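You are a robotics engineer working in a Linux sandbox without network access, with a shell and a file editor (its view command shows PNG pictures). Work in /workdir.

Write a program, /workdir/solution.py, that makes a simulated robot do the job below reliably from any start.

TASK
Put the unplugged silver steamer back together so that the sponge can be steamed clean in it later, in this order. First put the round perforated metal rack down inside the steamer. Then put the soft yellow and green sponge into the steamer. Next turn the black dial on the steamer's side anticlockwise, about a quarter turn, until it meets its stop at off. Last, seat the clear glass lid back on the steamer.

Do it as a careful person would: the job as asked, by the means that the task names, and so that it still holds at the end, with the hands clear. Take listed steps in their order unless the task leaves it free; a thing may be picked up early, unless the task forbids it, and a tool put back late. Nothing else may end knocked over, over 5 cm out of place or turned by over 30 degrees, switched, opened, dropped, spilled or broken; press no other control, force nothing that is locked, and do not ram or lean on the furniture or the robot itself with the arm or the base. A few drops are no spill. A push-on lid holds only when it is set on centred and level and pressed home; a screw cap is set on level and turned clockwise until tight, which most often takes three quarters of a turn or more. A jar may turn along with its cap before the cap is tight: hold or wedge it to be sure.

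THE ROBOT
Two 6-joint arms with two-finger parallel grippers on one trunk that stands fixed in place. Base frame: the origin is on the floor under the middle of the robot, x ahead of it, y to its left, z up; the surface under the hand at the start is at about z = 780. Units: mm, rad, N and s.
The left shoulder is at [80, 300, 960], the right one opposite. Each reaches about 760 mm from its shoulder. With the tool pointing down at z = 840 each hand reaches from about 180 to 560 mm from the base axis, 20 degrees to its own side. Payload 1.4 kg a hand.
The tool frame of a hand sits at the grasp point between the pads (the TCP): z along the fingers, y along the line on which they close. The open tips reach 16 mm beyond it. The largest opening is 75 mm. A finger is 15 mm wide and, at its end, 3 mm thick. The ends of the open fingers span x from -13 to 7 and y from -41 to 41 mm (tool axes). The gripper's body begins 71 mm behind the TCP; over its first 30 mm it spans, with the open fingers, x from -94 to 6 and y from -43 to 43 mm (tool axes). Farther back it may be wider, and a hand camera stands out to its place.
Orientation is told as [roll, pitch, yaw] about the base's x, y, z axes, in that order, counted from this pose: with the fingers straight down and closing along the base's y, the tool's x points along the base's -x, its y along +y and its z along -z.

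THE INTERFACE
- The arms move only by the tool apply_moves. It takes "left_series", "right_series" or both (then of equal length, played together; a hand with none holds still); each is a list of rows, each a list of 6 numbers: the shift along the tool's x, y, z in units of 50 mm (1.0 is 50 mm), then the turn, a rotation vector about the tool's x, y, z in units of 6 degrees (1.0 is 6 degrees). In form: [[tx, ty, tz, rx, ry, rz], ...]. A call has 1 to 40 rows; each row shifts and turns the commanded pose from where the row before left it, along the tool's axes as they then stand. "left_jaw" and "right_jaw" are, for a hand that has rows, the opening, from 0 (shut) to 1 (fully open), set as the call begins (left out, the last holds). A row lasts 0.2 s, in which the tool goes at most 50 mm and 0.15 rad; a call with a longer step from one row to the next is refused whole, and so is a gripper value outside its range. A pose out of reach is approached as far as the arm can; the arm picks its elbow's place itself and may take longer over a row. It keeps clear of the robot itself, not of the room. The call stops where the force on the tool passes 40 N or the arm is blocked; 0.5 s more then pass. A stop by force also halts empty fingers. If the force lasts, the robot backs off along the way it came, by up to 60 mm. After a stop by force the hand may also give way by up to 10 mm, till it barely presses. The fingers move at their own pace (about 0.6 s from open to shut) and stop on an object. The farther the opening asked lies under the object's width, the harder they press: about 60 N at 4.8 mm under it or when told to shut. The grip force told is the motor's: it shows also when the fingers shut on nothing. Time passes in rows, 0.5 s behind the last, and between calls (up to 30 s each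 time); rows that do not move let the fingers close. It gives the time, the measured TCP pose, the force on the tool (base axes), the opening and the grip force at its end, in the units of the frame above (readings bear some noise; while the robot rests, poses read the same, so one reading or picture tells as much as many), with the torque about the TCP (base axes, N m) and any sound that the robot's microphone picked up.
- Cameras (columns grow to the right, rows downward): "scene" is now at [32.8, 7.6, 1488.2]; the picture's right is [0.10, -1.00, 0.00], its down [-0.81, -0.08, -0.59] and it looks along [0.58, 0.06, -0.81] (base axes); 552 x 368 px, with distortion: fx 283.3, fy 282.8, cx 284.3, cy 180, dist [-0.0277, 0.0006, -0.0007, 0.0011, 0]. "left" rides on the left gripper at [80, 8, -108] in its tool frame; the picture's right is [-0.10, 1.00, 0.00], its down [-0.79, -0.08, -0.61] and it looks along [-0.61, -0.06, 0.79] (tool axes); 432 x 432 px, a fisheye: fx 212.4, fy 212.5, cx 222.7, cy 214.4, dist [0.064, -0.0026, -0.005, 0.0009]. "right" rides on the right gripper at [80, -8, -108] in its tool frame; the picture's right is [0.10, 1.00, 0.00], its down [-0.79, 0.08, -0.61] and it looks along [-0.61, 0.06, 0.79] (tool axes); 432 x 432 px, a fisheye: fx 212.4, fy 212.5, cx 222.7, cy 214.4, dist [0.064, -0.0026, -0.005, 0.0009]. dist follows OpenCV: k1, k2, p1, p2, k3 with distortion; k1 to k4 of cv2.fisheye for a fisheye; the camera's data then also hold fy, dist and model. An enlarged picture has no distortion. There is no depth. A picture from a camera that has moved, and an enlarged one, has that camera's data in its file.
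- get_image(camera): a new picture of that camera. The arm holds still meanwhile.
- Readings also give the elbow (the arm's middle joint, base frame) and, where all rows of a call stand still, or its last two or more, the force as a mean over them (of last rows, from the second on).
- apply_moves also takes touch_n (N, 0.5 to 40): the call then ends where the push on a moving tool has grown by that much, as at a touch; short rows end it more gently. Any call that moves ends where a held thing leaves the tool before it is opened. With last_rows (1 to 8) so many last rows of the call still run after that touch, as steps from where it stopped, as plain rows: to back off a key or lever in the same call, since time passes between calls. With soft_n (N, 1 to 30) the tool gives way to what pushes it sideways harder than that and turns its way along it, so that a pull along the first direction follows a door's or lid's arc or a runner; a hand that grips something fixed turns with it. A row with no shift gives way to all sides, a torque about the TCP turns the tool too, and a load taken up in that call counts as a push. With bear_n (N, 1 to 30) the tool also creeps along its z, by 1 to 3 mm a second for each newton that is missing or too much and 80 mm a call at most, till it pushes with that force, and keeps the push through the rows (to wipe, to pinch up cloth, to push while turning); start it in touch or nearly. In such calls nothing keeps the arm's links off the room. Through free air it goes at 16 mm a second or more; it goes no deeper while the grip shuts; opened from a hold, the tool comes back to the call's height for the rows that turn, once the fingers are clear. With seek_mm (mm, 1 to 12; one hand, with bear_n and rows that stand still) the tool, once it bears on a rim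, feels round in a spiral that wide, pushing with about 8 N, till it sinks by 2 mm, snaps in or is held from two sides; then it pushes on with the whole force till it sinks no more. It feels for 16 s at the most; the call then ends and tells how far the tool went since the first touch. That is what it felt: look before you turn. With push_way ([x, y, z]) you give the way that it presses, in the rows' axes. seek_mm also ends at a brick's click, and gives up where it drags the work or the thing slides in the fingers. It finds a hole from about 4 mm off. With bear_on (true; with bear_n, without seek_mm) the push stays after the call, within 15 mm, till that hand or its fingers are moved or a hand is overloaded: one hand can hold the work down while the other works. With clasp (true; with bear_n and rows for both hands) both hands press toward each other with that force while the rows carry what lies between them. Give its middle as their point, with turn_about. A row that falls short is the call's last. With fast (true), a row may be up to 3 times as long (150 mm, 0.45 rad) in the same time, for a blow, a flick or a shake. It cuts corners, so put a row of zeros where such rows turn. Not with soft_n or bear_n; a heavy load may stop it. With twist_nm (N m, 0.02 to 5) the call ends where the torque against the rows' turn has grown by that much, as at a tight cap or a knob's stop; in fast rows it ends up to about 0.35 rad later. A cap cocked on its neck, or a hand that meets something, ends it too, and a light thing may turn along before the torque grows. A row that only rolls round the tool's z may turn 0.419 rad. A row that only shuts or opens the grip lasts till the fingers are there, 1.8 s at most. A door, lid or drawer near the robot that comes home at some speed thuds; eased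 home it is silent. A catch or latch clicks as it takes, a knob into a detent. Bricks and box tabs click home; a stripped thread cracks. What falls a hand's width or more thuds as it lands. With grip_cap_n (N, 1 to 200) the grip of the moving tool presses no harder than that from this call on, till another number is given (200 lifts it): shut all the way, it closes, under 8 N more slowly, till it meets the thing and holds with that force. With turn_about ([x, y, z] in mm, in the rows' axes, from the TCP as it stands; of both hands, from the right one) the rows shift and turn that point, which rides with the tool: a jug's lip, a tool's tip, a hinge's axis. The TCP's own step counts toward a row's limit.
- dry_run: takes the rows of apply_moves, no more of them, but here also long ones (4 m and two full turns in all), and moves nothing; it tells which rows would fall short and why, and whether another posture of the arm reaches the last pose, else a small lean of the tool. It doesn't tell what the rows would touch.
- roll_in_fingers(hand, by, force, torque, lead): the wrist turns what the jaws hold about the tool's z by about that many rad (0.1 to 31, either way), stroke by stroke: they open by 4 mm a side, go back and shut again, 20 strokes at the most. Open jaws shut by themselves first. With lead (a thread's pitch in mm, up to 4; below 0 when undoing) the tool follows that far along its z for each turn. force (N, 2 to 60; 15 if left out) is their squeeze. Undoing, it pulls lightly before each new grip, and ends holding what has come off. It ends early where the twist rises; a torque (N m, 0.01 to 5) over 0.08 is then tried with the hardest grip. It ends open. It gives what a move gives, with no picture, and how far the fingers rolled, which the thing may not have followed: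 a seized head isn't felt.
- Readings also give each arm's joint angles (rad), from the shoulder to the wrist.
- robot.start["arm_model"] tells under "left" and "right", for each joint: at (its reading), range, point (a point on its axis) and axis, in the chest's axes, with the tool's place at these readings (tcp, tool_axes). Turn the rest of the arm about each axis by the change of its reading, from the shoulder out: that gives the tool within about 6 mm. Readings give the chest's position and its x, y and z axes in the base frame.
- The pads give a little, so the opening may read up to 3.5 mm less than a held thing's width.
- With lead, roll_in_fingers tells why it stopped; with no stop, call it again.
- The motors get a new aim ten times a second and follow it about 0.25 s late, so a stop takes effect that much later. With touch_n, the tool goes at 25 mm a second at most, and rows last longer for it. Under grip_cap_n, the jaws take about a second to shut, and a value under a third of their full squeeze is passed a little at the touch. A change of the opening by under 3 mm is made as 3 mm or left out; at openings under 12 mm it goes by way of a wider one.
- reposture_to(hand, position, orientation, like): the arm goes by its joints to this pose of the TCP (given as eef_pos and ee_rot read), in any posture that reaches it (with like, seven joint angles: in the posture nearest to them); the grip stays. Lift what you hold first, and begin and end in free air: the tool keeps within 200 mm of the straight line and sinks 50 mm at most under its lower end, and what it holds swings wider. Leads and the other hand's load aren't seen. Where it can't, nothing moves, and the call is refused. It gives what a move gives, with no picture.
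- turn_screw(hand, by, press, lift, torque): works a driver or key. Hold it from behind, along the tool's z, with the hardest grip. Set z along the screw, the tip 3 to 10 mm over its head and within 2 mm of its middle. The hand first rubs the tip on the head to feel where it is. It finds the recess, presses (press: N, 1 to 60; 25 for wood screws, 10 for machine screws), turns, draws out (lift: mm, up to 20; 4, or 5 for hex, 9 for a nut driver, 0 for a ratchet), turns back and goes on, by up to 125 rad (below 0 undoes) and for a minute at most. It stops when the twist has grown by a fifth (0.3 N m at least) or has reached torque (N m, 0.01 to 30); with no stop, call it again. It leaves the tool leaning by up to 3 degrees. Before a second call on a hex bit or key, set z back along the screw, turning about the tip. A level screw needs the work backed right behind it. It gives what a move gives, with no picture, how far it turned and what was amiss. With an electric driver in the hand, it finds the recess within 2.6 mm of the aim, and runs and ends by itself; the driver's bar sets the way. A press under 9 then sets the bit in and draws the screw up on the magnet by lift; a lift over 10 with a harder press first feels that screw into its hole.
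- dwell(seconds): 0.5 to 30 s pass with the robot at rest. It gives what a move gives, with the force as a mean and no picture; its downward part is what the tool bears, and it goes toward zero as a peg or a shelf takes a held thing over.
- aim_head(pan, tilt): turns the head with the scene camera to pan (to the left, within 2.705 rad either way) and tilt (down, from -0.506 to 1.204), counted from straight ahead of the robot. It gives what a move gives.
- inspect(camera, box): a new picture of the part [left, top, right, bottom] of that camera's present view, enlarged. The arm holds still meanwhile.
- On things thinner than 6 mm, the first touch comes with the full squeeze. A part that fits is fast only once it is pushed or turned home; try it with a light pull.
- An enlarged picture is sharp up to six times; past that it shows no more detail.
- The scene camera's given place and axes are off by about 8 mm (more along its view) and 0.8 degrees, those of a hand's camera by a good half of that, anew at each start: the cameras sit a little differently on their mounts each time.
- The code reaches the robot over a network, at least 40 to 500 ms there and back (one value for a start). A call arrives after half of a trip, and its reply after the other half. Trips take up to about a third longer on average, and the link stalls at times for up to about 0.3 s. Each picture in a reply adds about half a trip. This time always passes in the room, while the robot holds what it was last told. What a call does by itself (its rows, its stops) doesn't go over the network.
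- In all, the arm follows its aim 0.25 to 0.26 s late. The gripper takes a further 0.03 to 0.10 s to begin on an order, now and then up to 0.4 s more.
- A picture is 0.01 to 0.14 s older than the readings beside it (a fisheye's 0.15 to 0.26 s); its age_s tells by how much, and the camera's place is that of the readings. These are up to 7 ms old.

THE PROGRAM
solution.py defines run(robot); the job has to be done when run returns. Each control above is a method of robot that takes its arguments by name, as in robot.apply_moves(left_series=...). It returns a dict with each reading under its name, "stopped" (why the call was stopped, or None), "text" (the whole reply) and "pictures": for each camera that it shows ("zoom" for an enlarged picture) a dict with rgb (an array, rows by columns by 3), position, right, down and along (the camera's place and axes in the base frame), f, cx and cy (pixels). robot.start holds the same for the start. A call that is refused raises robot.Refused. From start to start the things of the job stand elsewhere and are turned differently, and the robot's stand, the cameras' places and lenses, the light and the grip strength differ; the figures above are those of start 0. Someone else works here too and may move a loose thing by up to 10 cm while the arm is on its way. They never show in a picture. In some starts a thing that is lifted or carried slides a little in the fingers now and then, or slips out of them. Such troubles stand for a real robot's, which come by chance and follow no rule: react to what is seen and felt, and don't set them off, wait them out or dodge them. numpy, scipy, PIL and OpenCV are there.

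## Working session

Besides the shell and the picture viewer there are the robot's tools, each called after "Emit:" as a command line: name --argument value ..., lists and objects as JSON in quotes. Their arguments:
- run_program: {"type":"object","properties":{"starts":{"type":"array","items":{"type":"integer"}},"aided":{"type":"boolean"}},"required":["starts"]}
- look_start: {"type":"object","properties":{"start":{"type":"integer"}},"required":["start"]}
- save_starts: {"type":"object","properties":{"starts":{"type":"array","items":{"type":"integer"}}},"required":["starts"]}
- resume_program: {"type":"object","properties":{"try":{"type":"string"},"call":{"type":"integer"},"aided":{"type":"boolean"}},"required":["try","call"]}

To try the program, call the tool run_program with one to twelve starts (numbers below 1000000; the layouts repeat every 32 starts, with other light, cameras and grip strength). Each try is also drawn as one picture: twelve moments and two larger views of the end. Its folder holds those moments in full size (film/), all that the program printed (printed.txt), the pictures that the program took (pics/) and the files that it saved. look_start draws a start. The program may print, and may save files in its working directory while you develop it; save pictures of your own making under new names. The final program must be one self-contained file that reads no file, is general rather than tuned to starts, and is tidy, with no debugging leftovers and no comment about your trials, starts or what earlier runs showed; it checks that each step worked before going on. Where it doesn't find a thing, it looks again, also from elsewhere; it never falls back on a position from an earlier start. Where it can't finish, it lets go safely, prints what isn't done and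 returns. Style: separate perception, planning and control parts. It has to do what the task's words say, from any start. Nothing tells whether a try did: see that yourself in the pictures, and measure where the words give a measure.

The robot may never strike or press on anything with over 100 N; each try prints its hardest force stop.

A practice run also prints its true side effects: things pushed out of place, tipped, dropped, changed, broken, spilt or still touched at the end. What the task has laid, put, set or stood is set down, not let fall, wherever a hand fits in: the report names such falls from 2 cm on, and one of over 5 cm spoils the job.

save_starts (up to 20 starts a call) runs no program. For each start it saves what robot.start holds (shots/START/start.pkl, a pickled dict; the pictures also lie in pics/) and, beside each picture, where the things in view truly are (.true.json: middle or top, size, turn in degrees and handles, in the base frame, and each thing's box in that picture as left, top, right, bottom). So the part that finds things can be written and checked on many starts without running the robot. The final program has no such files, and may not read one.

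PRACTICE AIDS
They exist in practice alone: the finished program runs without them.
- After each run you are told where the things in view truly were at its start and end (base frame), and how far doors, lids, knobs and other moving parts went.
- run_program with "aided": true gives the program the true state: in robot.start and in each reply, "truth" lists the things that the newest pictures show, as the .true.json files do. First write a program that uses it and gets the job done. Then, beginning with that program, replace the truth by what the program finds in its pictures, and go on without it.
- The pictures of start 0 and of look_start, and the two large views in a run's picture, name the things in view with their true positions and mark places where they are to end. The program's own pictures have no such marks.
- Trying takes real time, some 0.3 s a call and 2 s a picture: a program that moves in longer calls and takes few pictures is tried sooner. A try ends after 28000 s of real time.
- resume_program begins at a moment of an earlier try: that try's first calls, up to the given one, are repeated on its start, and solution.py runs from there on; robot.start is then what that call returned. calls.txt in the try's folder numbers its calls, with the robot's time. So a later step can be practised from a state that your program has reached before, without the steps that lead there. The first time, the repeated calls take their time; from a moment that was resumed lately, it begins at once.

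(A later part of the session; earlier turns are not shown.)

```bash
cd /workdir; cat src/d_hand.py; cat src/hooks.py src/x3.py
```

```text
# ---------------------------------------------------------------- control

class Link:
    """The robot together with its newest readings."""

    def __init__(self, robot):
        self.robot, self.readings = robot, dict(robot.start)

    def call(self, control, **arguments):
        try:
            reply = getattr(self.robot, control)(**arguments)
        except self.robot.Refused as refusal:
            raise Trouble(f'the robot refused {control}: {refusal}') from None
        self.readings.update(reply)
        return reply

    def play(self, series, jaw=None, **options):
        """Plays the rows of one hand, or of both at once."""
        count = max(map(len, series.values()))
        try:
            for i in range(0, count, 40):
                for hand, rows in series.items():
                    options[f'{hand.name}_series'] = np.pad(rows, [(0, count - len(rows)), (0, 0)])[i:i + 40].tolist()
                    if jaw is not None:
                        options[f'{hand.name}_jaw'] = jaw / 75
                reply = self.call('apply_moves', **options)
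                if reply['stopped'] or any('out of reach' in key for key in reply):
                    reason = reply['stopped'] or 'out of reach'
                    raise (Blocked if 'blocked' in reason else Trouble)(f'a move fell short: {reason}')
        except Trouble:
            for hand in series:
                hand.restart()
            raise


class Hand:
    """Moves one arm through postures. The soft joints trail their command, so the command leads by sag and drag."""

    FRICTION = np.radians([0.2, 0.5, 0.4, 0.3, 0.3, 0.3])
    MOST_LEAD = 74.0
    GRIPS = {'steamer': (8, 28), 'rack': (0.8, 6), 'sponge': (12, 67), 'dial': (5, 14), 'lid': (34, 50)}

    def __init__(self, link, name):
        self.link, self.name = link, name
        self.arm = Arm(link.robot.start, name)
        self.load, self.source, self.unclasp = None, None, None
        self.way_back, self.burden = [], 0.0
        self.restart()

    def read(self, key):
        return self.link.readings[f'{self.name}_{key}']

    def reading(self):
        return frame(self.read('eef_pos'), Rotation.from_euler('xyz', self.read('ee_rot')).as_matrix() * [-1, 1, -1])

    def tool(self):
        return self.arm.biased(self.reading())

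    def posture(self):
        return np.array(self.read('joint angles'))[Arm.JOINTS]

    def restart(self):
        """Takes up the command from where the arm is, as the robot roughly does after a stop."""
        self.in_step = False
        self.aim, self.sag, self.drag = self.reading(), np.zeros(6), np.zeros(6)
        self.goal = self.command = self.posture()

    def rows_through(self, commands, pace):
        """The rows that take the commanded pose through postures, at up to pace mm a row and easing to a halt."""
        way = np.vstack([self.command, *np.linspace([self.command, *commands[:-1]], commands, 9, axis=1)[:, 1:]])
        tools = self.arm.chain(way)[0]
        turns = np.maximum(norm(turn_between(tools[:-1], tools[1:])), 0.7 * norm(np.diff(way, axis=0)))
        marks = np.cumsum(np.r_[0, np.maximum(norm(np.diff(origin(tools), axis=0)), max(200, pace / 0.12) * turns)])
        left = [0.0]
        while left[-1] <= marks[-1]:
            left.append(left[-1] + min(pace, 1.5 + 0.35 * left[-1]))
        aims = self.arm.chain(columns(*(np.interp(marks[-1] - left[-2::-1], marks, joint) for joint in way.T)))[0]
        steps = np.linalg.inv([self.aim, *aims[:-1]]) @ aims
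        self.aim, self.command = aims[-1], way[-1]
        return columns(origin(steps) / 50, turn_between(np.eye(4), steps) / rad(6))

    def rows_along(self, path, pace):
        """The rows that bring the arm itself through postures."""
        commands = []
        for q in path:
            self.drag, self.goal = np.clip(self.drag + 2 * (q - self.goal), -self.FRICTION, self.FRICTION), q
            commands.append(np.clip(q + self.sag + self.drag, *self.arm.hard_limits))
        return self.rows_through(commands, pace)

    def follow(self, path, pace=40.0, jaw=None, **options):
        """Moves through postures. A heavy load alone can count as a block at the goal; that only drops the lead."""
        sag = self.sag
        try:
            self.link.play({self: self.rows_along(path, pace)}, jaw, **options)
        except Blocked:
            short = origin(self.arm.tool(path[-1]) - self.tool())
            if self.load is None or norm(short[:2]) > 20 or not -10 < short[2] < 60:
                raise
            self.goal = self.command = path[-1]
            self.aim, self.sag = self.arm.chain(self.goal[None])[0][0], sag

    def line(self, shift, turn=0.0, stiffness=60.0):
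        """Postures that shift the tool straight on from its goal, whatever it may touch."""
        return Planner(self.arm, {}, 15).line(self.goal, shift, turn, stiffness)[0]

    def enter(self, path, pace=15.0, **options):
        """Follows a path into a tight place and notes the way back out."""
        self.way_back = [self.goal, *path[:-1]][::-1] + self.way_back
        self.follow(path, pace, **options)

    def lower(self, path, pace):
        """Enters in stages, trimming the lead between them; gives up where the hand is held back."""
        for stage in (path[:2], *np.array_split(path[2:], math.ceil(len(path[2:]) / 3))):
            self.trim()
            self.enter(list(stage), pace)
            if self.lag()[0][2] < -25:
                raise Trouble(f'something is in the way of the {self.name} hand')

    def leave(self, pace=20.0):
        """Goes back out the way it came; where that falls short, it skips ahead on the way."""
        while self.way_back:
            try:
                self.follow(self.way_back, pace)
                self.way_back = []
            except Trouble:
                gaps = norm(origin(self.arm.chain(np.array(self.way_back))[0] - self.reading()))
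                if len(gaps) == 1 and gaps[0] > 25:
                    raise
                self.way_back = self.way_back[min(np.argmin(gaps) + 1, max(len(gaps) - 1, 1)):]

    def synchronise(self):
        """Sets the robot's commanded pose outright, so that it is known exactly again. Needs free air."""
        if not self.in_step:
            goal, sag = self.goal, self.sag
            aim = self.arm.chain((goal + sag)[None])[0][0]
            angles = Rotation.from_matrix(aim[:3, :3] * [-1, 1, -1]).as_euler('xyz')
            with contextlib.suppress(Trouble):
                reply = self.link.call('reposture_to', hand=self.name, position=origin(aim).tolist(),
                                       orientation=angles.tolist(), like=np.insert(goal + sag, 2, 0).tolist())
                self.restart()
                if not reply['stopped']:
                    self.aim, self.goal, self.sag, self.command, self.in_step = aim, goal, sag, goal + sag, True

    def lag(self):
        """The shift and the turn from where the tool is to where it should be."""
        tool, wanted = self.tool(), self.arm.tool(self.goal)
        return origin(wanted) - origin(tool), turn_between(tool, wanted)

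    def spare_lead(self):
        """How much farther the command may lie from the tool before the robot takes the arm for blocked."""
        return self.MOST_LEAD - norm(origin(self.aim - self.tool()))

    def trim(self):
        """Adds to the lead the least change of the joints that makes up for the lag."""
        goal, now = pose_goal(self.arm.chain(self.goal[None])[0][0]), self.posture()
        residuals = goal(self.arm.chain(now + 1e-4 * np.eye(7, 6, -1))[0])
        J = (residuals[1:] - residuals[0]) / 1e-4
        change = -np.linalg.solve(J @ J.T + 60 ** 2 * np.eye(6), J @ goal(self.reading()[None])[0])
        rise = self.lag()[0][2]
        if rise > 0:
            change *= np.clip(self.spare_lead() / rise, 0, 1)
        self.sag = np.clip(self.sag + change, -0.3, 0.3)
        self.drag = np.clip(self.drag + change, -self.FRICTION, self.FRICTION)

    def bear(self, force, rise=0.0):
        """Leads the command so that the tool bears a weight and rises by so much, as far as the arm allows that lead."""
        self.burden = force + min(rise, self.spare_lead()) / 10
        self.sag = self.arm.give(self.goal, Z * self.burden)

    def settle(self, within=2.5, tries=3):
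        for _ in range(tries):
            shift, turn = self.lag()
            if norm(shift) < within and norm(turn) < within / 100:
                break
            self.trim()
            self.follow([self.goal], pace=15.0)

    def set_jaw(self, opening, **options):
        self.link.play({self: np.zeros((3, 6))}, opening, **options)

    def grip(self, force):
        """Shuts the fingers. A first, passing touch of the pads can stop the call; then it is taken up again."""
        goal, sag = self.goal, self.sag
        try:
            self.set_jaw(0, grip_cap_n=force)
        except Trouble:
            self.sag = sag
            self.follow([goal], 8.0)
            self.set_jaw(0, grip_cap_n=force)

    def let_go(self, opening):
        self.load = None
        self.set_jaw(opening)
        self.unclasp = None

    def release(self, opening):
        """Opens the fingers where the hand is, and takes all lead off the command as they open."""
        self.load, self.goal, self.sag, self.drag = None, self.posture(), np.zeros(6), np.zeros(6)
        self.follow([self.goal], 15.0, opening)

    def holds(self, name):
        return self.GRIPS[name][0] < self.read('opening') < self.GRIPS[name][1]


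class Eyes:
    """Takes pictures and finds things in them. The world is the base frame as the levelled scene camera sees it."""

    GAZES = ((0.0, 0.98), (-0.35, 0.9), (0.35, 0.9))
    HALF_SIZE = {'steamer': 150, 'rack': 100, 'held rack': 100, 'sponge': 80, 'lid': 125, 'held lid': 125}
    SCENE_SUPPORT = {'steamer': 0.35, 'rack': 0.5, 'held rack': 0.32, 'sponge': 0.45, 'lid': 0.42, 'held lid': 0.28}
    HAND_SUPPORT = {'steamer': 0.27, 'rack': 0.25, 'sponge': 0.35, 'knob': 0.38, 'dial': 0.3}
    TURN_TRUST = {'steamer': (1, 1, 0.5), 'rack': 1, 'sponge': (0.4, 0.4, 1), 'knob': (1, 1, 0), 'dial': 0.7}

    def __init__(self, link):
        self.link, self.gaze, self.overview = link, None, None
        self.scene_mount, self.correction = np.eye(4), np.eye(4)
        self.hand_mounts = {'left': np.zeros(3), 'right': np.zeros(3)}

    def picture(self, camera, correction, around=None, point=None, half=None):
        """A whole picture; or, given one, its enlarged part that spans half so many mm around a point."""
        if around is None:
            return View(self.link.call('get_image', camera=camera)['pictures'][camera], correction)
        size = np.array(around.brightness.shape[::-1])
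        reach = np.minimum(half * around.pixels_per_mm(point) * size / size[1], size / 2)
        middle = np.clip(around.project(point), reach, size - reach)
        box = [int(value) for value in np.r_[middle - reach, middle + reach]]
        return View(self.link.call('inspect', camera=camera, box=box)['pictures']['zoom'], correction)

    def survey(self, gaze):
        if gaze != self.gaze:
            self.link.call('aim_head', pan=gaze[0], tilt=gaze[1])
        self.gaze, self.overview = gaze, self.picture('scene', np.eye(4))
        camera = self.overview.camera
        self.overview.camera = camera @ self.scene_mount
        self.correction = self.overview.camera @ np.linalg.inv(camera)

    def close_up(self, point, half):
        """An enlarged scene picture; the head is raised for what is high above the table."""
        gaze = (0.0, 0.72) if point[2] > TABLE_Z + RIM_HEIGHT + 15 else self.GAZES[0]
        size = np.array([1.0, 1.0]) if self.overview is None else np.array(self.overview.brightness.shape[::-1])
        margin = half * self.overview.pixels_per_mm(point)
        if gaze != self.gaze and norm(outside(self.overview.project(point), margin, size - margin)) > 0:
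            self.survey(gaze)
        return self.picture('scene', self.correction, self.overview, point, half)

    def measure(self, name, guess, reach=25.0, lean=0.04, depth=14.0, turned=False):
        """A thing's frame near a guess, by the scene camera; None if it does not show there."""
        view = self.close_up(origin(guess), self.HALF_SIZE[name] + reach / 2)
        T, support = SHAPES[name].measure(view, guess, reach, lean, depth, turned)
        return T if support > self.SCENE_SUPPORT[name] else None

    def find(self, name):
        """A thing's frame anywhere on the table, with other gazes if need be; None if it is not there."""
        for gaze in self.GAZES:
            self.survey(gaze)
            for guess in SHAPES[name].candidates(self.overview, RESTING_Z[name]):
                T = self.measure(name, guess, turned=True)
                if T is not None:
                    return T
        return None

    def shifted(self, name, thing):
        """A thing's new frame, if it shows, even partly hidden, a little way off its known place; else None."""
        self.survey(self.GAZES[0])
        span = np.arange(-112, 113, 4.0)
        frames = moved(thing, np.array([[x, y, 0] for x in span for y in span]))
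        best = frames[np.argmax(self.overview.support(frames, SHAPES[name].coarse, 1.3))]
        T = self.measure(name, best, turned=True) if apart(best, thing) > 9 else None
        return T if T is not None and apart(T, thing) > 8 else None

    def level_by(self, rack):
        if tilt(rack) < rad(4):
            camera = self.overview.camera
            self.scene_mount = self.scene_mount @ np.linalg.inv(camera) @ levelling(camera, rack) @ camera
            self.survey(self.gaze)

    def calibrate(self, hand, picture):
        error, support = mount_error(View(picture), hand.reading(), hand.read('opening'))
        if support > 0.3:
            self.hand_mounts[hand.name] = error

    def hand_view(self, hand, point=None, half=None):
        """The hand camera's picture, placed in the world; enlarged around a point if one is given."""
        correction = hand.tool() @ frame(self.hand_mounts[hand.name]) @ np.linalg.inv(hand.reading())
        view = self.picture(hand.name, correction)
        return view if point is None else self.picture(hand.name, correction, view, point, half)

    def sight(self, hand, name, thing, reach=40.0):
        """Sets the arm's bias so that its camera sees a thing where it is known to be."""
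        view = self.hand_view(hand, origin(thing), 40 + reach) if name == 'dial' else self.hand_view(hand)
        seen, support = SHAPES[name].measure(view, thing, reach, 0.08, reach / 2)
        if support < self.HAND_SUPPORT[name]:
            raise Trouble(f'the {hand.name} hand does not see the {name} where it was')
        turn = rotation(turn_between(seen, thing) * self.TURN_TRUST[name])
        hand.arm.set_bias(hand.reading(), frame(origin(thing), turn) @ frame(-origin(seen)) @ hand.tool())


# ======== dev hooks ========
import pickle,time,sys
np.set_printoptions(precision=1,suppress=True,linewidth=220)
LOG=[];NAMES={'rack':'steaming rack','steamer':'food steamer','sponge':'sponge','dial':'food steamer heat dial','lid':'food steamer lid'}
TRUTH={};TAG=[''];OUT=[];N=[0];JOB=[None]
def say(*a):
    if not OUT: OUT.append(open('trace.txt','w'))
    print(*a,file=OUT[0],flush=True)
def caller(k=2,n=2):
    f=sys._getframe(k);o=[]
    while f and len(o)<n:
        if f.f_code.co_name not in('call','follow','picture','hand_view','close_up','wrapped','<module>','enter','<genexpr>','<lambda>'): o.append(f.f_code.co_name)
        f=f.f_back
    return '<'.join(o)
def describe(T):
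    R=T[:3,:3];z=R[:,2];az=math.atan2(z[1],z[0]);el=math.asin(np.clip(-z[2],-1,1));y=np.array([-math.sin(az),math.cos(az),0]);x=np.cross(y,z)
    return '%s%s'%(T[:3,3].round().astype(int),np.degrees([az,el,math.atan2(R[:,0]@y,R[:,0]@x)]).round().astype(int))
def thing(T): return '%s yaw %.0f tilt %.1f high %.0f'%(origin(T),np.degrees(azimuth(axis(T,0))),np.degrees(tilt(T)),np.degrees(azimuth(-axis(T,2))))
def truth_frame(name,t):
    c=np.array(t['centre'],float)
    if name=='sponge':
        k=np.array(t['corners'])[:,:2];e=k[1]-k[0];f=k[2]-k[1];yaw=azimuth(e if norm(e)>norm(f) else f)
    else: yaw=rad(t['yaw']+{'steamer':-90,'rack':17.2,'lid':0}[name])
    return frame([c[0],c[1],RESTING_Z[name]],rotation(Z*yaw))
def brief(t): return ' '.join('%s %s'%(k[0],v) for k,v in t.items() if k in('centre','yaw','tilt','now'))
_call=Link.call
def call(self,control,**a):
    N[0]+=1
    try: r=_call(self,control,**a)
    except Trouble as e: say('   !! refused',N[0],e);raise
    now={n:t for t in r.get('truth',[]) for n in NAMES if NAMES[n]==t['name']}
    for n,t in now.items():
        if n not in TRUTH or brief(TRUTH[n])!=brief(t): say('      TRUE',n,brief(t))
    TRUTH.update(now)
    for t in r.get('truth',[]):
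        if 'plug' in t['name'] and TRUTH.get('plug')!=brief(t): TRUTH['plug']=brief(t);say('      PLUG',brief(t))
    if r.get('pictures'):
        LOG.append(dict(n=N[0],tag=caller(1,3),control=control,args=a,truth=now,things=dict(JOB[0].things) if JOB[0] else {},readings={k:v for k,v in self.readings.items() if k not in('pictures','text','truth')}))
        pickle.dump(LOG,open('log.pkl','wb'))
    notes=[(k,v) for k,v in r.items() if k not in self.robot.start and not any(w in k for w in('so far','allow','mean','truth','taken','times;'))]
    if notes or r.get('stopped'): say('   !!',N[0],r.get('stopped'),notes)
    return r
Link.call=call
_follow=Hand.follow
def follow(self,path,*a,**k):
    try: _follow(self,path,*a,**k)
    finally:
        s,t=self.lag();say('  %d %s %s %s lag %s %.1f sag %s F %s op %.1f'%(N[0],self.name[0],caller(),describe(self.tool()),s.round().astype(int),np.degrees(norm(t)),np.degrees(self.sag).round().astype(int),np.round(self.read('force')).astype(int),self.read('opening')))
Hand.follow=follow
_both=Job.shift_both
def shift_both(job,*a,**k):
    try: _both(job,*a,**k)
    finally:
        for self in job.hands:
            s,t=self.lag();say('  %d %s both %s lag %s %.0f V %.1f err %.0f Fz %.0f op %.1f'%(N[0],self.name[0],describe(self.tool()),s.round().astype(int),np.degrees(norm(t)),getattr(self,'burden',0),norm(origin(self.aim-self.reading())),self.read('force')[2],self.read('opening')))
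Job.shift_both=shift_both
_set_jaw=Hand.set_jaw
def set_jaw(self,*a,**k):
    try: _set_jaw(self,*a,**k)
    finally: say('  %d %s jaw %s %s op %.1f'%(N[0],self.name[0],caller(),describe(self.tool()),self.read('opening')))
Hand.set_jaw=set_jaw
_print=print
def print(*a,**k):
    _print(*a,**k)
    if 'file' not in k: say('PRINT',*a)
_picture=Eyes.picture
def picture(self,*a,**k):
    v=_picture(self,*a,**k);LOG[-1]['camera']=v.camera;v.index=len(LOG)-1;pickle.dump(LOG,open('log.pkl','wb'));return v
Eyes.picture=picture
_measure=Shape.measure
def measure(self,view,guess,*a,**k):
    T,q=_measure(self,view,guess,*a,**k);name=[n for n in SHAPES if SHAPES[n] is self][0]
    if hasattr(view,'index'): LOG[view.index].setdefault('fits',[]).append((name,guess,T,q,a,k));pickle.dump(LOG,open('log.pkl','wb'))
    if JOB[0]: say('    %d fit %s %s %.2f %s off %s %s'%(N[0],name,caller(2,2),q,thing(T),origin(T-guess).round(),np.degrees(turn_between(guess,T)).round()))
    return T,q
Shape.measure=measure
def traced(name,show):
    f=globals()[name]
    def wrapped(*a,**k):
        r=f(*a,**k)
        if JOB[0]: say('    %s'%name,show(r,*a))
        return r
    globals()[name]=wrapped
for n_,s_ in dict(legs_shown=lambda r,v,T:'%.2f yaw %.0f'%(r,np.degrees(azimuth(axis(T,0)))%120),mount_error=lambda r,*a:r,
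    plan_rack_entry=lambda r,P,*a:'%.0f %s hold %s'%(r[1],thing(P.arm.tool(r[0][-1])@P.load[1]),origin(P.load[1])),plan_rack_press=lambda r,P,*a:'%.0f %s'%(r[1],describe(P.arm.tool(r[0][-1]))),
    plan_sponge_entry=lambda r,P,*a:'%.0f %s'%(r[1],thing(P.arm.tool(r[0][-1])@P.load[1])),plan_dial=lambda r,*a:'%.0f'%r[2],sponge_inside=lambda r,*a:'%.2f'%r,dial_turn=lambda r,*a:'%.2f turn %.0f'%(r[1],np.degrees(r[0]))).items():
    if n_ in globals(): traced(n_,s_)
traced('rack_inside',lambda r,v,S:'%.2f %s rel %s'%(r[1],thing(r[0]),origin(r[0])-30*axis(r[0],2)-origin(S)))
_attempt=attempt
def attempt(step,*a,**k):
    JOB[0]=step.__self__;say('=====',step.__name__)
    return _attempt(step,*a,**k)
```

```bash
cd /workdir; cat src/b_see.py src/b_things.py
```

```text
# ---------------------------------------------------------------- perception

class View:
    """A picture with its camera, and maps of its edges."""

    def __init__(self, picture, correction=np.eye(4)):
        self.data = picture
        self.camera = correction @ frame(picture['position'], np.c_[picture['right'], picture['down'], picture['along']])
        self.colour = np.asarray(picture['rgb'], np.float32) / 255
        self.brightness = self.colour.mean(2)
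        red, green, blue = np.moveaxis(cv2.GaussianBlur(self.colour, (0, 0), 1.0), 2, 0)
        total = red + green + blue + 0.03
        self.spongy = np.clip(np.minimum(green - blue, 2 * green - 1.3 * red) / total, 0, 0.2) * 5
        self.pale = np.minimum(np.minimum(red, green), blue) ** 0.5
        self.edges, self.fields = self.find_edges(), {}

    def project(self, points):
        x, y, z = np.moveaxis((points - origin(self.camera)) @ self.camera[:3, :3], -1, 0)
        lens, k = self.data.get('model'), self.data.get('dist')
        if lens == 'fisheye':
            r = np.hypot(x, y) + 1e-9
            angle = np.minimum(np.arctan2(r, z), 1.6)
            scale = angle * np.polyval([*k[::-1], 1], angle ** 2) / r
            x, y = x * scale, y * scale
        else:
            x, y = x / np.maximum(z, 1), y / np.maximum(z, 1)
            if k is not None:
                r2 = np.minimum(x * x + y * y, 4)
                scale = np.polyval([k[4], k[1], k[0], 1], r2) + 2 * (k[2] * y + k[3] * x)
                x, y = x * scale + k[3] * r2, y * scale + k[2] * r2
        f = self.data['f']
        return np.stack([self.data['cx'] + f * x, self.data['cy'] + self.data.get('fy', f) * y], -1).astype(np.float32)

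    def sample(self, image, points):
        pixels = self.project(points)
        return cv2.remap(image, pixels[..., 0], pixels[..., 1], cv2.INTER_LINEAR)

    def contrast(self, image, frames, inside, around):
        """For each frame: how much higher an image reads at some of its points than at others."""
        return self.sample(image, place(frames, inside)).mean(-1) - self.sample(image, place(frames, around)).mean(-1)

    def pixels_per_mm(self, point):
        return self.data['f'] / norm(point - origin(self.camera))

    def find_edges(self):
        """Thin edges, each as the doubled angle of its normal, weighted by how far it stands out of the grain."""
        image = cv2.GaussianBlur(np.sqrt(self.colour + 0.01), (0, 0), 0.9)
        gx, gy = cv2.Sobel(image, -1, 1, 0) / 8, cv2.Sobel(image, -1, 0, 1) / 8
        doubled = ((gx + 1j * gy) ** 2).mean(2)
        strength = np.sqrt(np.abs(doubled))
        gradient = np.sqrt(doubled) * 3e4
        thin = cv2.Canny(gradient.real.astype(np.int16), gradient.imag.astype(np.int16), 1, 1, L2gradient=True) > 0
        grain = 3 * np.median(strength[self.brightness > 0.02]) + 0.002
        doubled *= thin / (strength ** 2 + grain ** 2)
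        return np.dstack([doubled.real, doubled.imag]).astype(np.float32)

    def on_edges(self, pixels, normals, blur):
        """About 1 where the picture has an edge through a pixel and square to its normal, about 0 elsewhere."""
        if blur not in self.fields:
            near, around = (cv2.GaussianBlur(self.edges, (0, 0), width) for width in (blur, 3 * blur + 3))
            self.fields[blur] = (near - around) * (3.4 * blur)
        field = cv2.remap(self.fields[blur], pixels[..., 0], pixels[..., 1], cv2.INTER_LINEAR)
        x, y = np.moveaxis(normals, -1, 0)
        return np.clip(field[..., 0] * (x * x - y * y) + field[..., 1] * 2 * x * y, -0.3, 1)

    def trace(self, frames, outline):
        """For each frame and each stroke of an outline: its pixel, its normal in the picture, whether it shows."""
        start, end = (self.project(place(frames, outline[:, i])) for i in (0, 1))
        eye = ((origin(self.camera) - origin(frames))[:, None] @ frames[:, :3, :3])[:, 0]
        shows = eye @ outline[:, 2].T >= (outline[:, 0] * outline[:, 2]).sum(1)
        return start, (unit(end - start)[..., ::-1] * [1, -1]).astype(np.float32), shows

    def support(self, frames, outline, blur):
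        """For each frame: the share of the outline's visible strokes that lie on edges."""
        pixels, normals, shows = self.trace(frames, outline)
        return (self.on_edges(pixels, normals, blur) * shows).sum(-1) / np.maximum(shows.sum(-1), 1)


def strokes(points, directions):
    """An outline: short strokes along the edges of a thing, each as its two ends and the side it is seen from."""
    return np.stack([points, points + 0.5 * unit(directions), 0 * points], 1)


def seen_from(side, outline):
    return np.stack(np.broadcast_arrays(outline[:, 0], outline[:, 1], side), 1)


def seen_from_inside(outline):
    return seen_from(-unit(outline[:, 0] * [1, 1, 0]), outline)


def ring(radius, height=0.0, count=72, centre=(0, 0, 0), phase=0.0, bulge=0.0):
    """A ring about z; it may bulge toward four corners, as the rims of the steamer and of its lid do."""
    def at(angles):
        return heading(angles) * (radius - bulge * np.cos(4 * angles))[:, None] + Z * height + centre
    angles = np.arange(count) * 2 * math.pi / count + phase
    return strokes(at(angles), at(angles + 0.01) - at(angles - 0.01))


def segment(a, b, count=8):
    return strokes(np.linspace(a, b, count), np.subtract(b, a))


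def rectangle(half_x, half_y, centre, rounding=0.0, count=8):
    x, y = X * half_x, Y * half_y
    sides = [(y * side, x - X * rounding) for side in (-1, 1)] + [(x * side, y - Y * rounding) for side in (-1, 1)]
    return np.vstack([segment(centre + middle - half, centre + middle + half, count) for middle, half in sides])


def disc(radius, height=0.0, count=40):
    """Points spread evenly over a disc."""
    index = np.arange(count)
    return heading(index * 2.4) * radius * np.sqrt((index[:, None] + 0.5) / count) + Z * height


def peaks(view, frames, scores, spacing, count):
    """The best frames that lie at least so many pixels from each other."""
    pixels, scores, best = view.project(origin(frames)), scores.copy(), []
    for _ in range(count):
        index = np.argmax(scores)
        best.append(frames[index])
        scores[norm(pixels - pixels[index]) < spacing] = -np.inf
    return best


def fit(view, outline, guess, reach, depth, turn, cue=None, blurs=(4.0, 2.8, 2.0, 1.3), count=500):
    """Draws an outline onto the picture's edges from many starts at once; returns the best frame and its support.

    The starts lie around the guess: within reach across the line of sight, depth along it, turn about its own axes.
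    """
    sight = unit(origin(guess) - origin(view.camera))
    across = unit(np.cross(sight, axis(view.camera, 1)))
    shifts = np.array([across * reach, np.cross(sight, across) * reach, sight * depth])

    def frames(x):
        return moved(guess, x[..., :3] @ shifts, (x[..., 3:] * turn) @ guess[:3, :3].T)

    points = place(guess, outline[:, 0])[:, None]
    lens = view.project(points + np.eye(3)) - view.project(points)
    x = np.random.default_rng(0).uniform(-1, 1, (count, 6))
    for blur in blurs:
        for _ in range(4):
            T = frames(x)
            pixels, normals, shows = view.trace(T, outline)
            behind, ahead = (np.maximum(view.on_edges(pixels + side * blur * normals, normals, blur), 0) * shows
                             for side in (-0.5, 0.5))
            way = normals[..., :1] * lens[..., 0] + normals[..., 1:] * lens[..., 1]
            lever = place(T, outline[:, 0]) - origin(T)[:, None]
            J = np.dstack([way @ shifts.T, np.cross(lever, way) @ guess[:3, :3] * turn])
            stiffness = (J.transpose(0, 2, 1) * (ahead + behind)[:, None] / 2) @ J + 6 * np.eye(6)
            pull = (blur * (ahead - behind)[:, None] @ J)[:, 0] - 3 * x
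            x = np.clip(x + np.linalg.solve(stiffness, pull[..., None])[..., 0], -2, 2)
        scores = view.support(frames(x), outline, blur) - 0.004 * norm(x) ** 2
        x = x[np.argsort(-scores if cue is None else -scores - cue(view, frames(x)))[:len(x) // 3 + 4]]
    return frames(x[0]), float(view.support(frames(x[:1]), outline, blurs[-1])[0])


def sponge_outline():
    """The far edges of the green top, and on the near sides the seam under the green and the lower edge."""
    parts = []
    for out, along, reach, half in ((X, Y, 46.5, 24), (-X, Y, 46.5, 24), (Y, X, 31.5, 39), (-Y, X, 31.5, 39)):
        for side, middle in ((-out, out * 1.5 + Z * 15.7), (out, Z * 10.4), (out, -out * 0.7 - Z * 14.5)):
            middle = middle + out * reach
            parts.append(seen_from(side, segment(middle - along * half, middle + along * half, 10)))
    return np.vstack(parts)


def handle_outline(out):
    """The outer edge and the ends of the top of a steamer's handle, and the lower edge of its nearer end."""
    above, middle = out + Z * 0.6, out * 132 - Z * 34
    parts = [seen_from(above, segment(middle - X * 31, middle + X * 31, 12))]
    for end in (-X, X):
        top, foot = end * 36 - Z * 30, end * 37 - Z * 44
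        parts.append(seen_from(above, segment(top + out * 112, top + out * 128, 6)))
        parts.append(seen_from(end + out * 0.3, segment(foot + out * 108, foot + out * 130, 8)))
    return np.vstack(parts)


RACK_EDGE = ring(RACK_RADIUS, count=90)
HOLE_CENTRES = np.vstack([heading(np.arange(count) * 2 * math.pi / count - rad(17.2)) * radius
                          for count, radius in ((6, 18), (12, 34), (18, 50), (24, 66))])
RACK_HOLES = np.vstack([ring(4, count=4, centre=centre, phase=i) for i, centre in enumerate(HOLE_CENTRES)])
STEAMER_RIM = np.vstack([ring(107.7, -0.6, bulge=1.5), ring(93.1, -1.7, bulge=1.5)])
STEAMER_OUTLINE = np.vstack([STEAMER_RIM, handle_outline(Y), handle_outline(-Y)])
FINGER_OUTLINE_OFFSET = np.array([1.2, -0.8, -3.3])
LID_RIM = np.vstack([ring(106.6, 13, bulge=1.5), ring(94.2, 16.7, phase=0.04, bulge=1.5),
                     seen_from_inside(ring(87, 6.5, 48, bulge=1.5))])
LID_OUTLINE = np.vstack([LID_RIM, ring(22, 56, 36)])
KNOB_OUTLINE = np.vstack([ring(106.6, 13, 60)[11:50], ring(94.5, 16.7, 60, phase=0.05)[10:50],
                          ring(105.5, 10.8, 60)[22:39], segment([0, -15, 63], [0, 15, 63], 10),
                          *(segment([0, side * r0, z0], [0, side * r1, z1], count) for side in (-1, 1)
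                            for r0, z0, r1, z1, count in ((10.8, 40, 10.8, 46, 8), (13.8, 48, 19.8, 51.8, 5),
                                                          (20.8, 53.8, 20.5, 58.5, 10)))])
DIAL_OUTLINE = np.vstack([ring(35.5, -13, 60), ring(15.5, count=30), rectangle(16.2, 4.6, Z * 10, 1.5),
                          *(segment([7, y, 10], [16, y, 10], 10) for y in (-1.2, 1.2))])


def dark_inside(view, frames):
    return -view.contrast(view.pale, frames, disc(80), ring(101, count=24)[:, 0])


def pale_plate(view, frames):
    return view.contrast(view.pale, frames, disc(76), ring(92, count=24)[:, 0])


def dark_knob(view, frames):
    return -view.contrast(view.pale, frames, disc(17, 56, 12), ring(36, 56, 16)[:, 0])


def white_pointer(view, frames):
    stripe = np.linspace([8, 0, 10], [15, 0, 10], 4)
    return view.contrast(view.pale, frames, stripe, np.vstack([stripe + 3 * Y, stripe - 3 * Y]))


def sponge_colour(view, frames):
    return 0.5 * view.contrast(view.spongy, frames, disc(1, count=24) * [44, 28, 0] + Z * 15, ring(68, 5, 16)[:, 0])


class Shape:
    """How a thing looks: a coarse outline to find it by, a fine one to measure it by, and a cue of its shades.

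    The fine outline repeats with the period; the coarse one is tried at so many turns within it.
    """

    def __init__(self, coarse, fine, cue, period, turns=1):
        self.coarse, self.fine, self.cue, self.period, self.turns = coarse, fine, cue, period, turns

    def candidates(self, view, height, count=3):
        """The likeliest places of the thing anywhere on the table."""
        x, y = np.meshgrid(np.arange(150.0, 800, 6), np.arange(-600.0, 600, 6))
        frames = frame(np.c_[x.ravel(), y.ravel(), np.full(x.size, height)])
        likely = frames[np.argsort(-self.cue(view, frames))[:1500], None]
        likely = (likely @ turns_about_z(self.period, self.turns)).reshape(-1, 4, 4)
        return peaks(view, likely, view.support(likely, self.coarse, 1.6) + self.cue(view, likely), 15, count)

    def measure(self, view, guess, reach, lean, depth=14.0, turned=False):
        """The thing's frame near a guess and its support; with turned, the guess says nothing of its turn."""
        starts = guess @ turns_about_z(self.period, self.turns if turned else 1)
        T = max((fit(view, self.coarse, T, reach, depth, [lean, lean, 0.15], count=300) for T in starts), key=lambda found: found[1])[0]
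        if turned:
            frames = T @ turns_about_z(self.period, round(self.period / rad(1.5)))
            T = frames[np.argmax(view.support(frames, self.fine, 2.0))]
        return fit(view, self.fine, T, 2.0, depth / 2, [lean / 2, lean / 2, 0.06], None, (2.8, 2.0, 1.3), 60)


SHAPES = {'steamer': Shape(STEAMER_RIM, STEAMER_OUTLINE, dark_inside, math.pi, 6),
          'rack': Shape(RACK_EDGE, np.vstack([RACK_EDGE, RACK_HOLES]), pale_plate, math.pi / 3),
          'sponge': Shape(sponge_outline(), sponge_outline(), sponge_colour, math.pi, 10),
          'lid': Shape(LID_OUTLINE, LID_OUTLINE, dark_knob, math.pi / 2, 3),
          'dial': Shape(DIAL_OUTLINE, DIAL_OUTLINE, None, math.pi),
          'held lid': Shape(LID_RIM, LID_RIM, None, math.pi / 2, 3),
          'knob': Shape(KNOB_OUTLINE, KNOB_OUTLINE, None, 2 * math.pi)}
SHAPES['held rack'] = SHAPES['rack']


def finger_outline(opening):
    edges = (((7, 2.2, 14), (7, 7.4, -14), 10), ((7, 11.3, -22), (7, 23, -52), 10),
             ((-9.1, 0, 14), (-27.7, 0, -12), 6), ((7, 0.3, 15.8), (7, 2.2, 15.8), 2))
    return np.vstack([segment((a + Y * opening / 2) * [1, side, 1], (b + Y * opening / 2) * [1, side, 1], count)
                      for side in (-1, 1) for a, b, count in edges])


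def mount_error(view, tool, opening):
    """The shift, in tool axes, from where a hand camera is said to sit to where its own fingers show it to be."""
    seen, support = fit(view, finger_outline(opening), tool, 6.0, 6.0, 0.0)
    return FINGER_OUTLINE_OFFSET - origin(np.linalg.inv(tool) @ seen), support


def levelling(camera, rack):
    """The correction of the scene camera that makes the rack, as it was seen, stand level on the table."""
    turn = rotation(np.cross(axis(rack, 2), Z))
    sight = turn @ (origin(rack) - origin(camera))
    way = unit(sight) - Z
    shift = way * (RESTING_Z['rack'] - origin(camera)[2] - sight[2]) / way[2]
    return frame(origin(camera) + shift, turn) @ frame(-origin(camera))


def upright(T, height):
    return frame(origin(T) * [1, 1, 0] + Z * height, rotation(Z * azimuth(axis(T, 0))))


def legs_shown(view, rack):
    """How well a view from the side shows legs where the rack's frame has them."""
    legs = np.vstack([segment(out * 56 - Z * 12, out * 47 - Z * 52, 14) for out in heading(np.arange(3) * 2 * math.pi / 3)])
    across = unit(np.cross(origin(rack) - origin(view.camera), Z))
    shifts = np.arange(-7.0, 7.1, 0.5)[:, None] * across
    return float(np.max(sum(view.support(moved(rack, shifts + across * side), legs, 1.5) for side in (-2.2, 2.2))) / 2)


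def rack_inside(view, steamer):
    """The rack's frame in the steamer, at any lean that it can rest at, found by its holes; and its support."""
    middle = origin(steamer) - Z * (POT_DEPTH - RACK_HEIGHT - 2)
    scale, shade = view.pixels_per_mm(middle), np.log(view.brightness + 0.02)
    spots = np.tanh(12 * (cv2.GaussianBlur(shade, (0, 0), 5.5 * scale) - cv2.GaussianBlur(shade, (0, 0), 2.4 * scale)))

    def on_holes(view, frames):
        return view.sample(spots, place(frames, HOLE_CENTRES)).mean(-1)

    leans = [heading(way) * lean for lean in np.radians(np.arange(0, 57, 7))
             for way in np.linspace(0, 2 * math.pi, 1 + int(45 * lean), endpoint=False)]
    span = np.arange(-21, 22, 3.5)
    shifts = np.array([[x, y, 0] for x in span for y in span])
    starts = []
    for lean in leans:
        near = shifts[norm(shifts) < 9 + 18 * norm(lean)]
        frames = (frame(middle + near, rotation(lean))[:, None] @ turns_about_z(math.pi / 3, 15)).reshape(-1, 4, 4)
        scores = on_holes(view, frames)
        starts.append((scores.max(), frames[np.argmax(scores)]))
    starts.sort(key=lambda start: -start[0])
    fits = [fit(view, SHAPES['rack'].fine, T, 3.0, 10.0, [0.08, 0.08, 0.05], on_holes, (2.0, 1.3, 1.3), 60) for _, T in starts[:8]]
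    return max(fits, key=lambda fit: fit[1])


def sponge_inside(view, steamer):
    """How much of the sponge's colour shows on the rack in the steamer, in areas of the sponge's face."""
    plate = steamer @ frame(-Z * (POT_DEPTH - RACK_HEIGHT - SPONGE_HALF[2]))
    share = (view.sample(view.spongy, place(plate[None], disc(85, count=600))) > 0.4).mean()
    return float(share * math.pi * 85 ** 2 / (4 * SPONGE_HALF[0] * SPONGE_HALF[1]))


def dial_turn(view, dial):
    """The turn of the dial's pointer anticlockwise from level, judged against the zero mark; and its support."""
    fits = [fit(view, DIAL_OUTLINE, dial @ spin(turn), 40.0, 20.0, [0.14, 0.14, 0.14], white_pointer)
            for turn in np.radians(range(-15, 106, 15))]
    bar, support = max(fits, key=lambda found: found[1] + white_pointer(view, found[0][None])[0])
    turns = azimuth(axis(np.linalg.inv(dial) @ bar, 0)) + np.radians(range(-9, 10))
    zero = np.array([0, 27.7, -13])
    digit, beside = zero + ring(1, count=12)[:, 0] * [1.4, 2.3, 0], zero + np.outer([-3.2, 0, 3.2], X)
    return turns[np.argmax(view.contrast(view.pale, bar @ spin(-turns), digit, beside))], support
```

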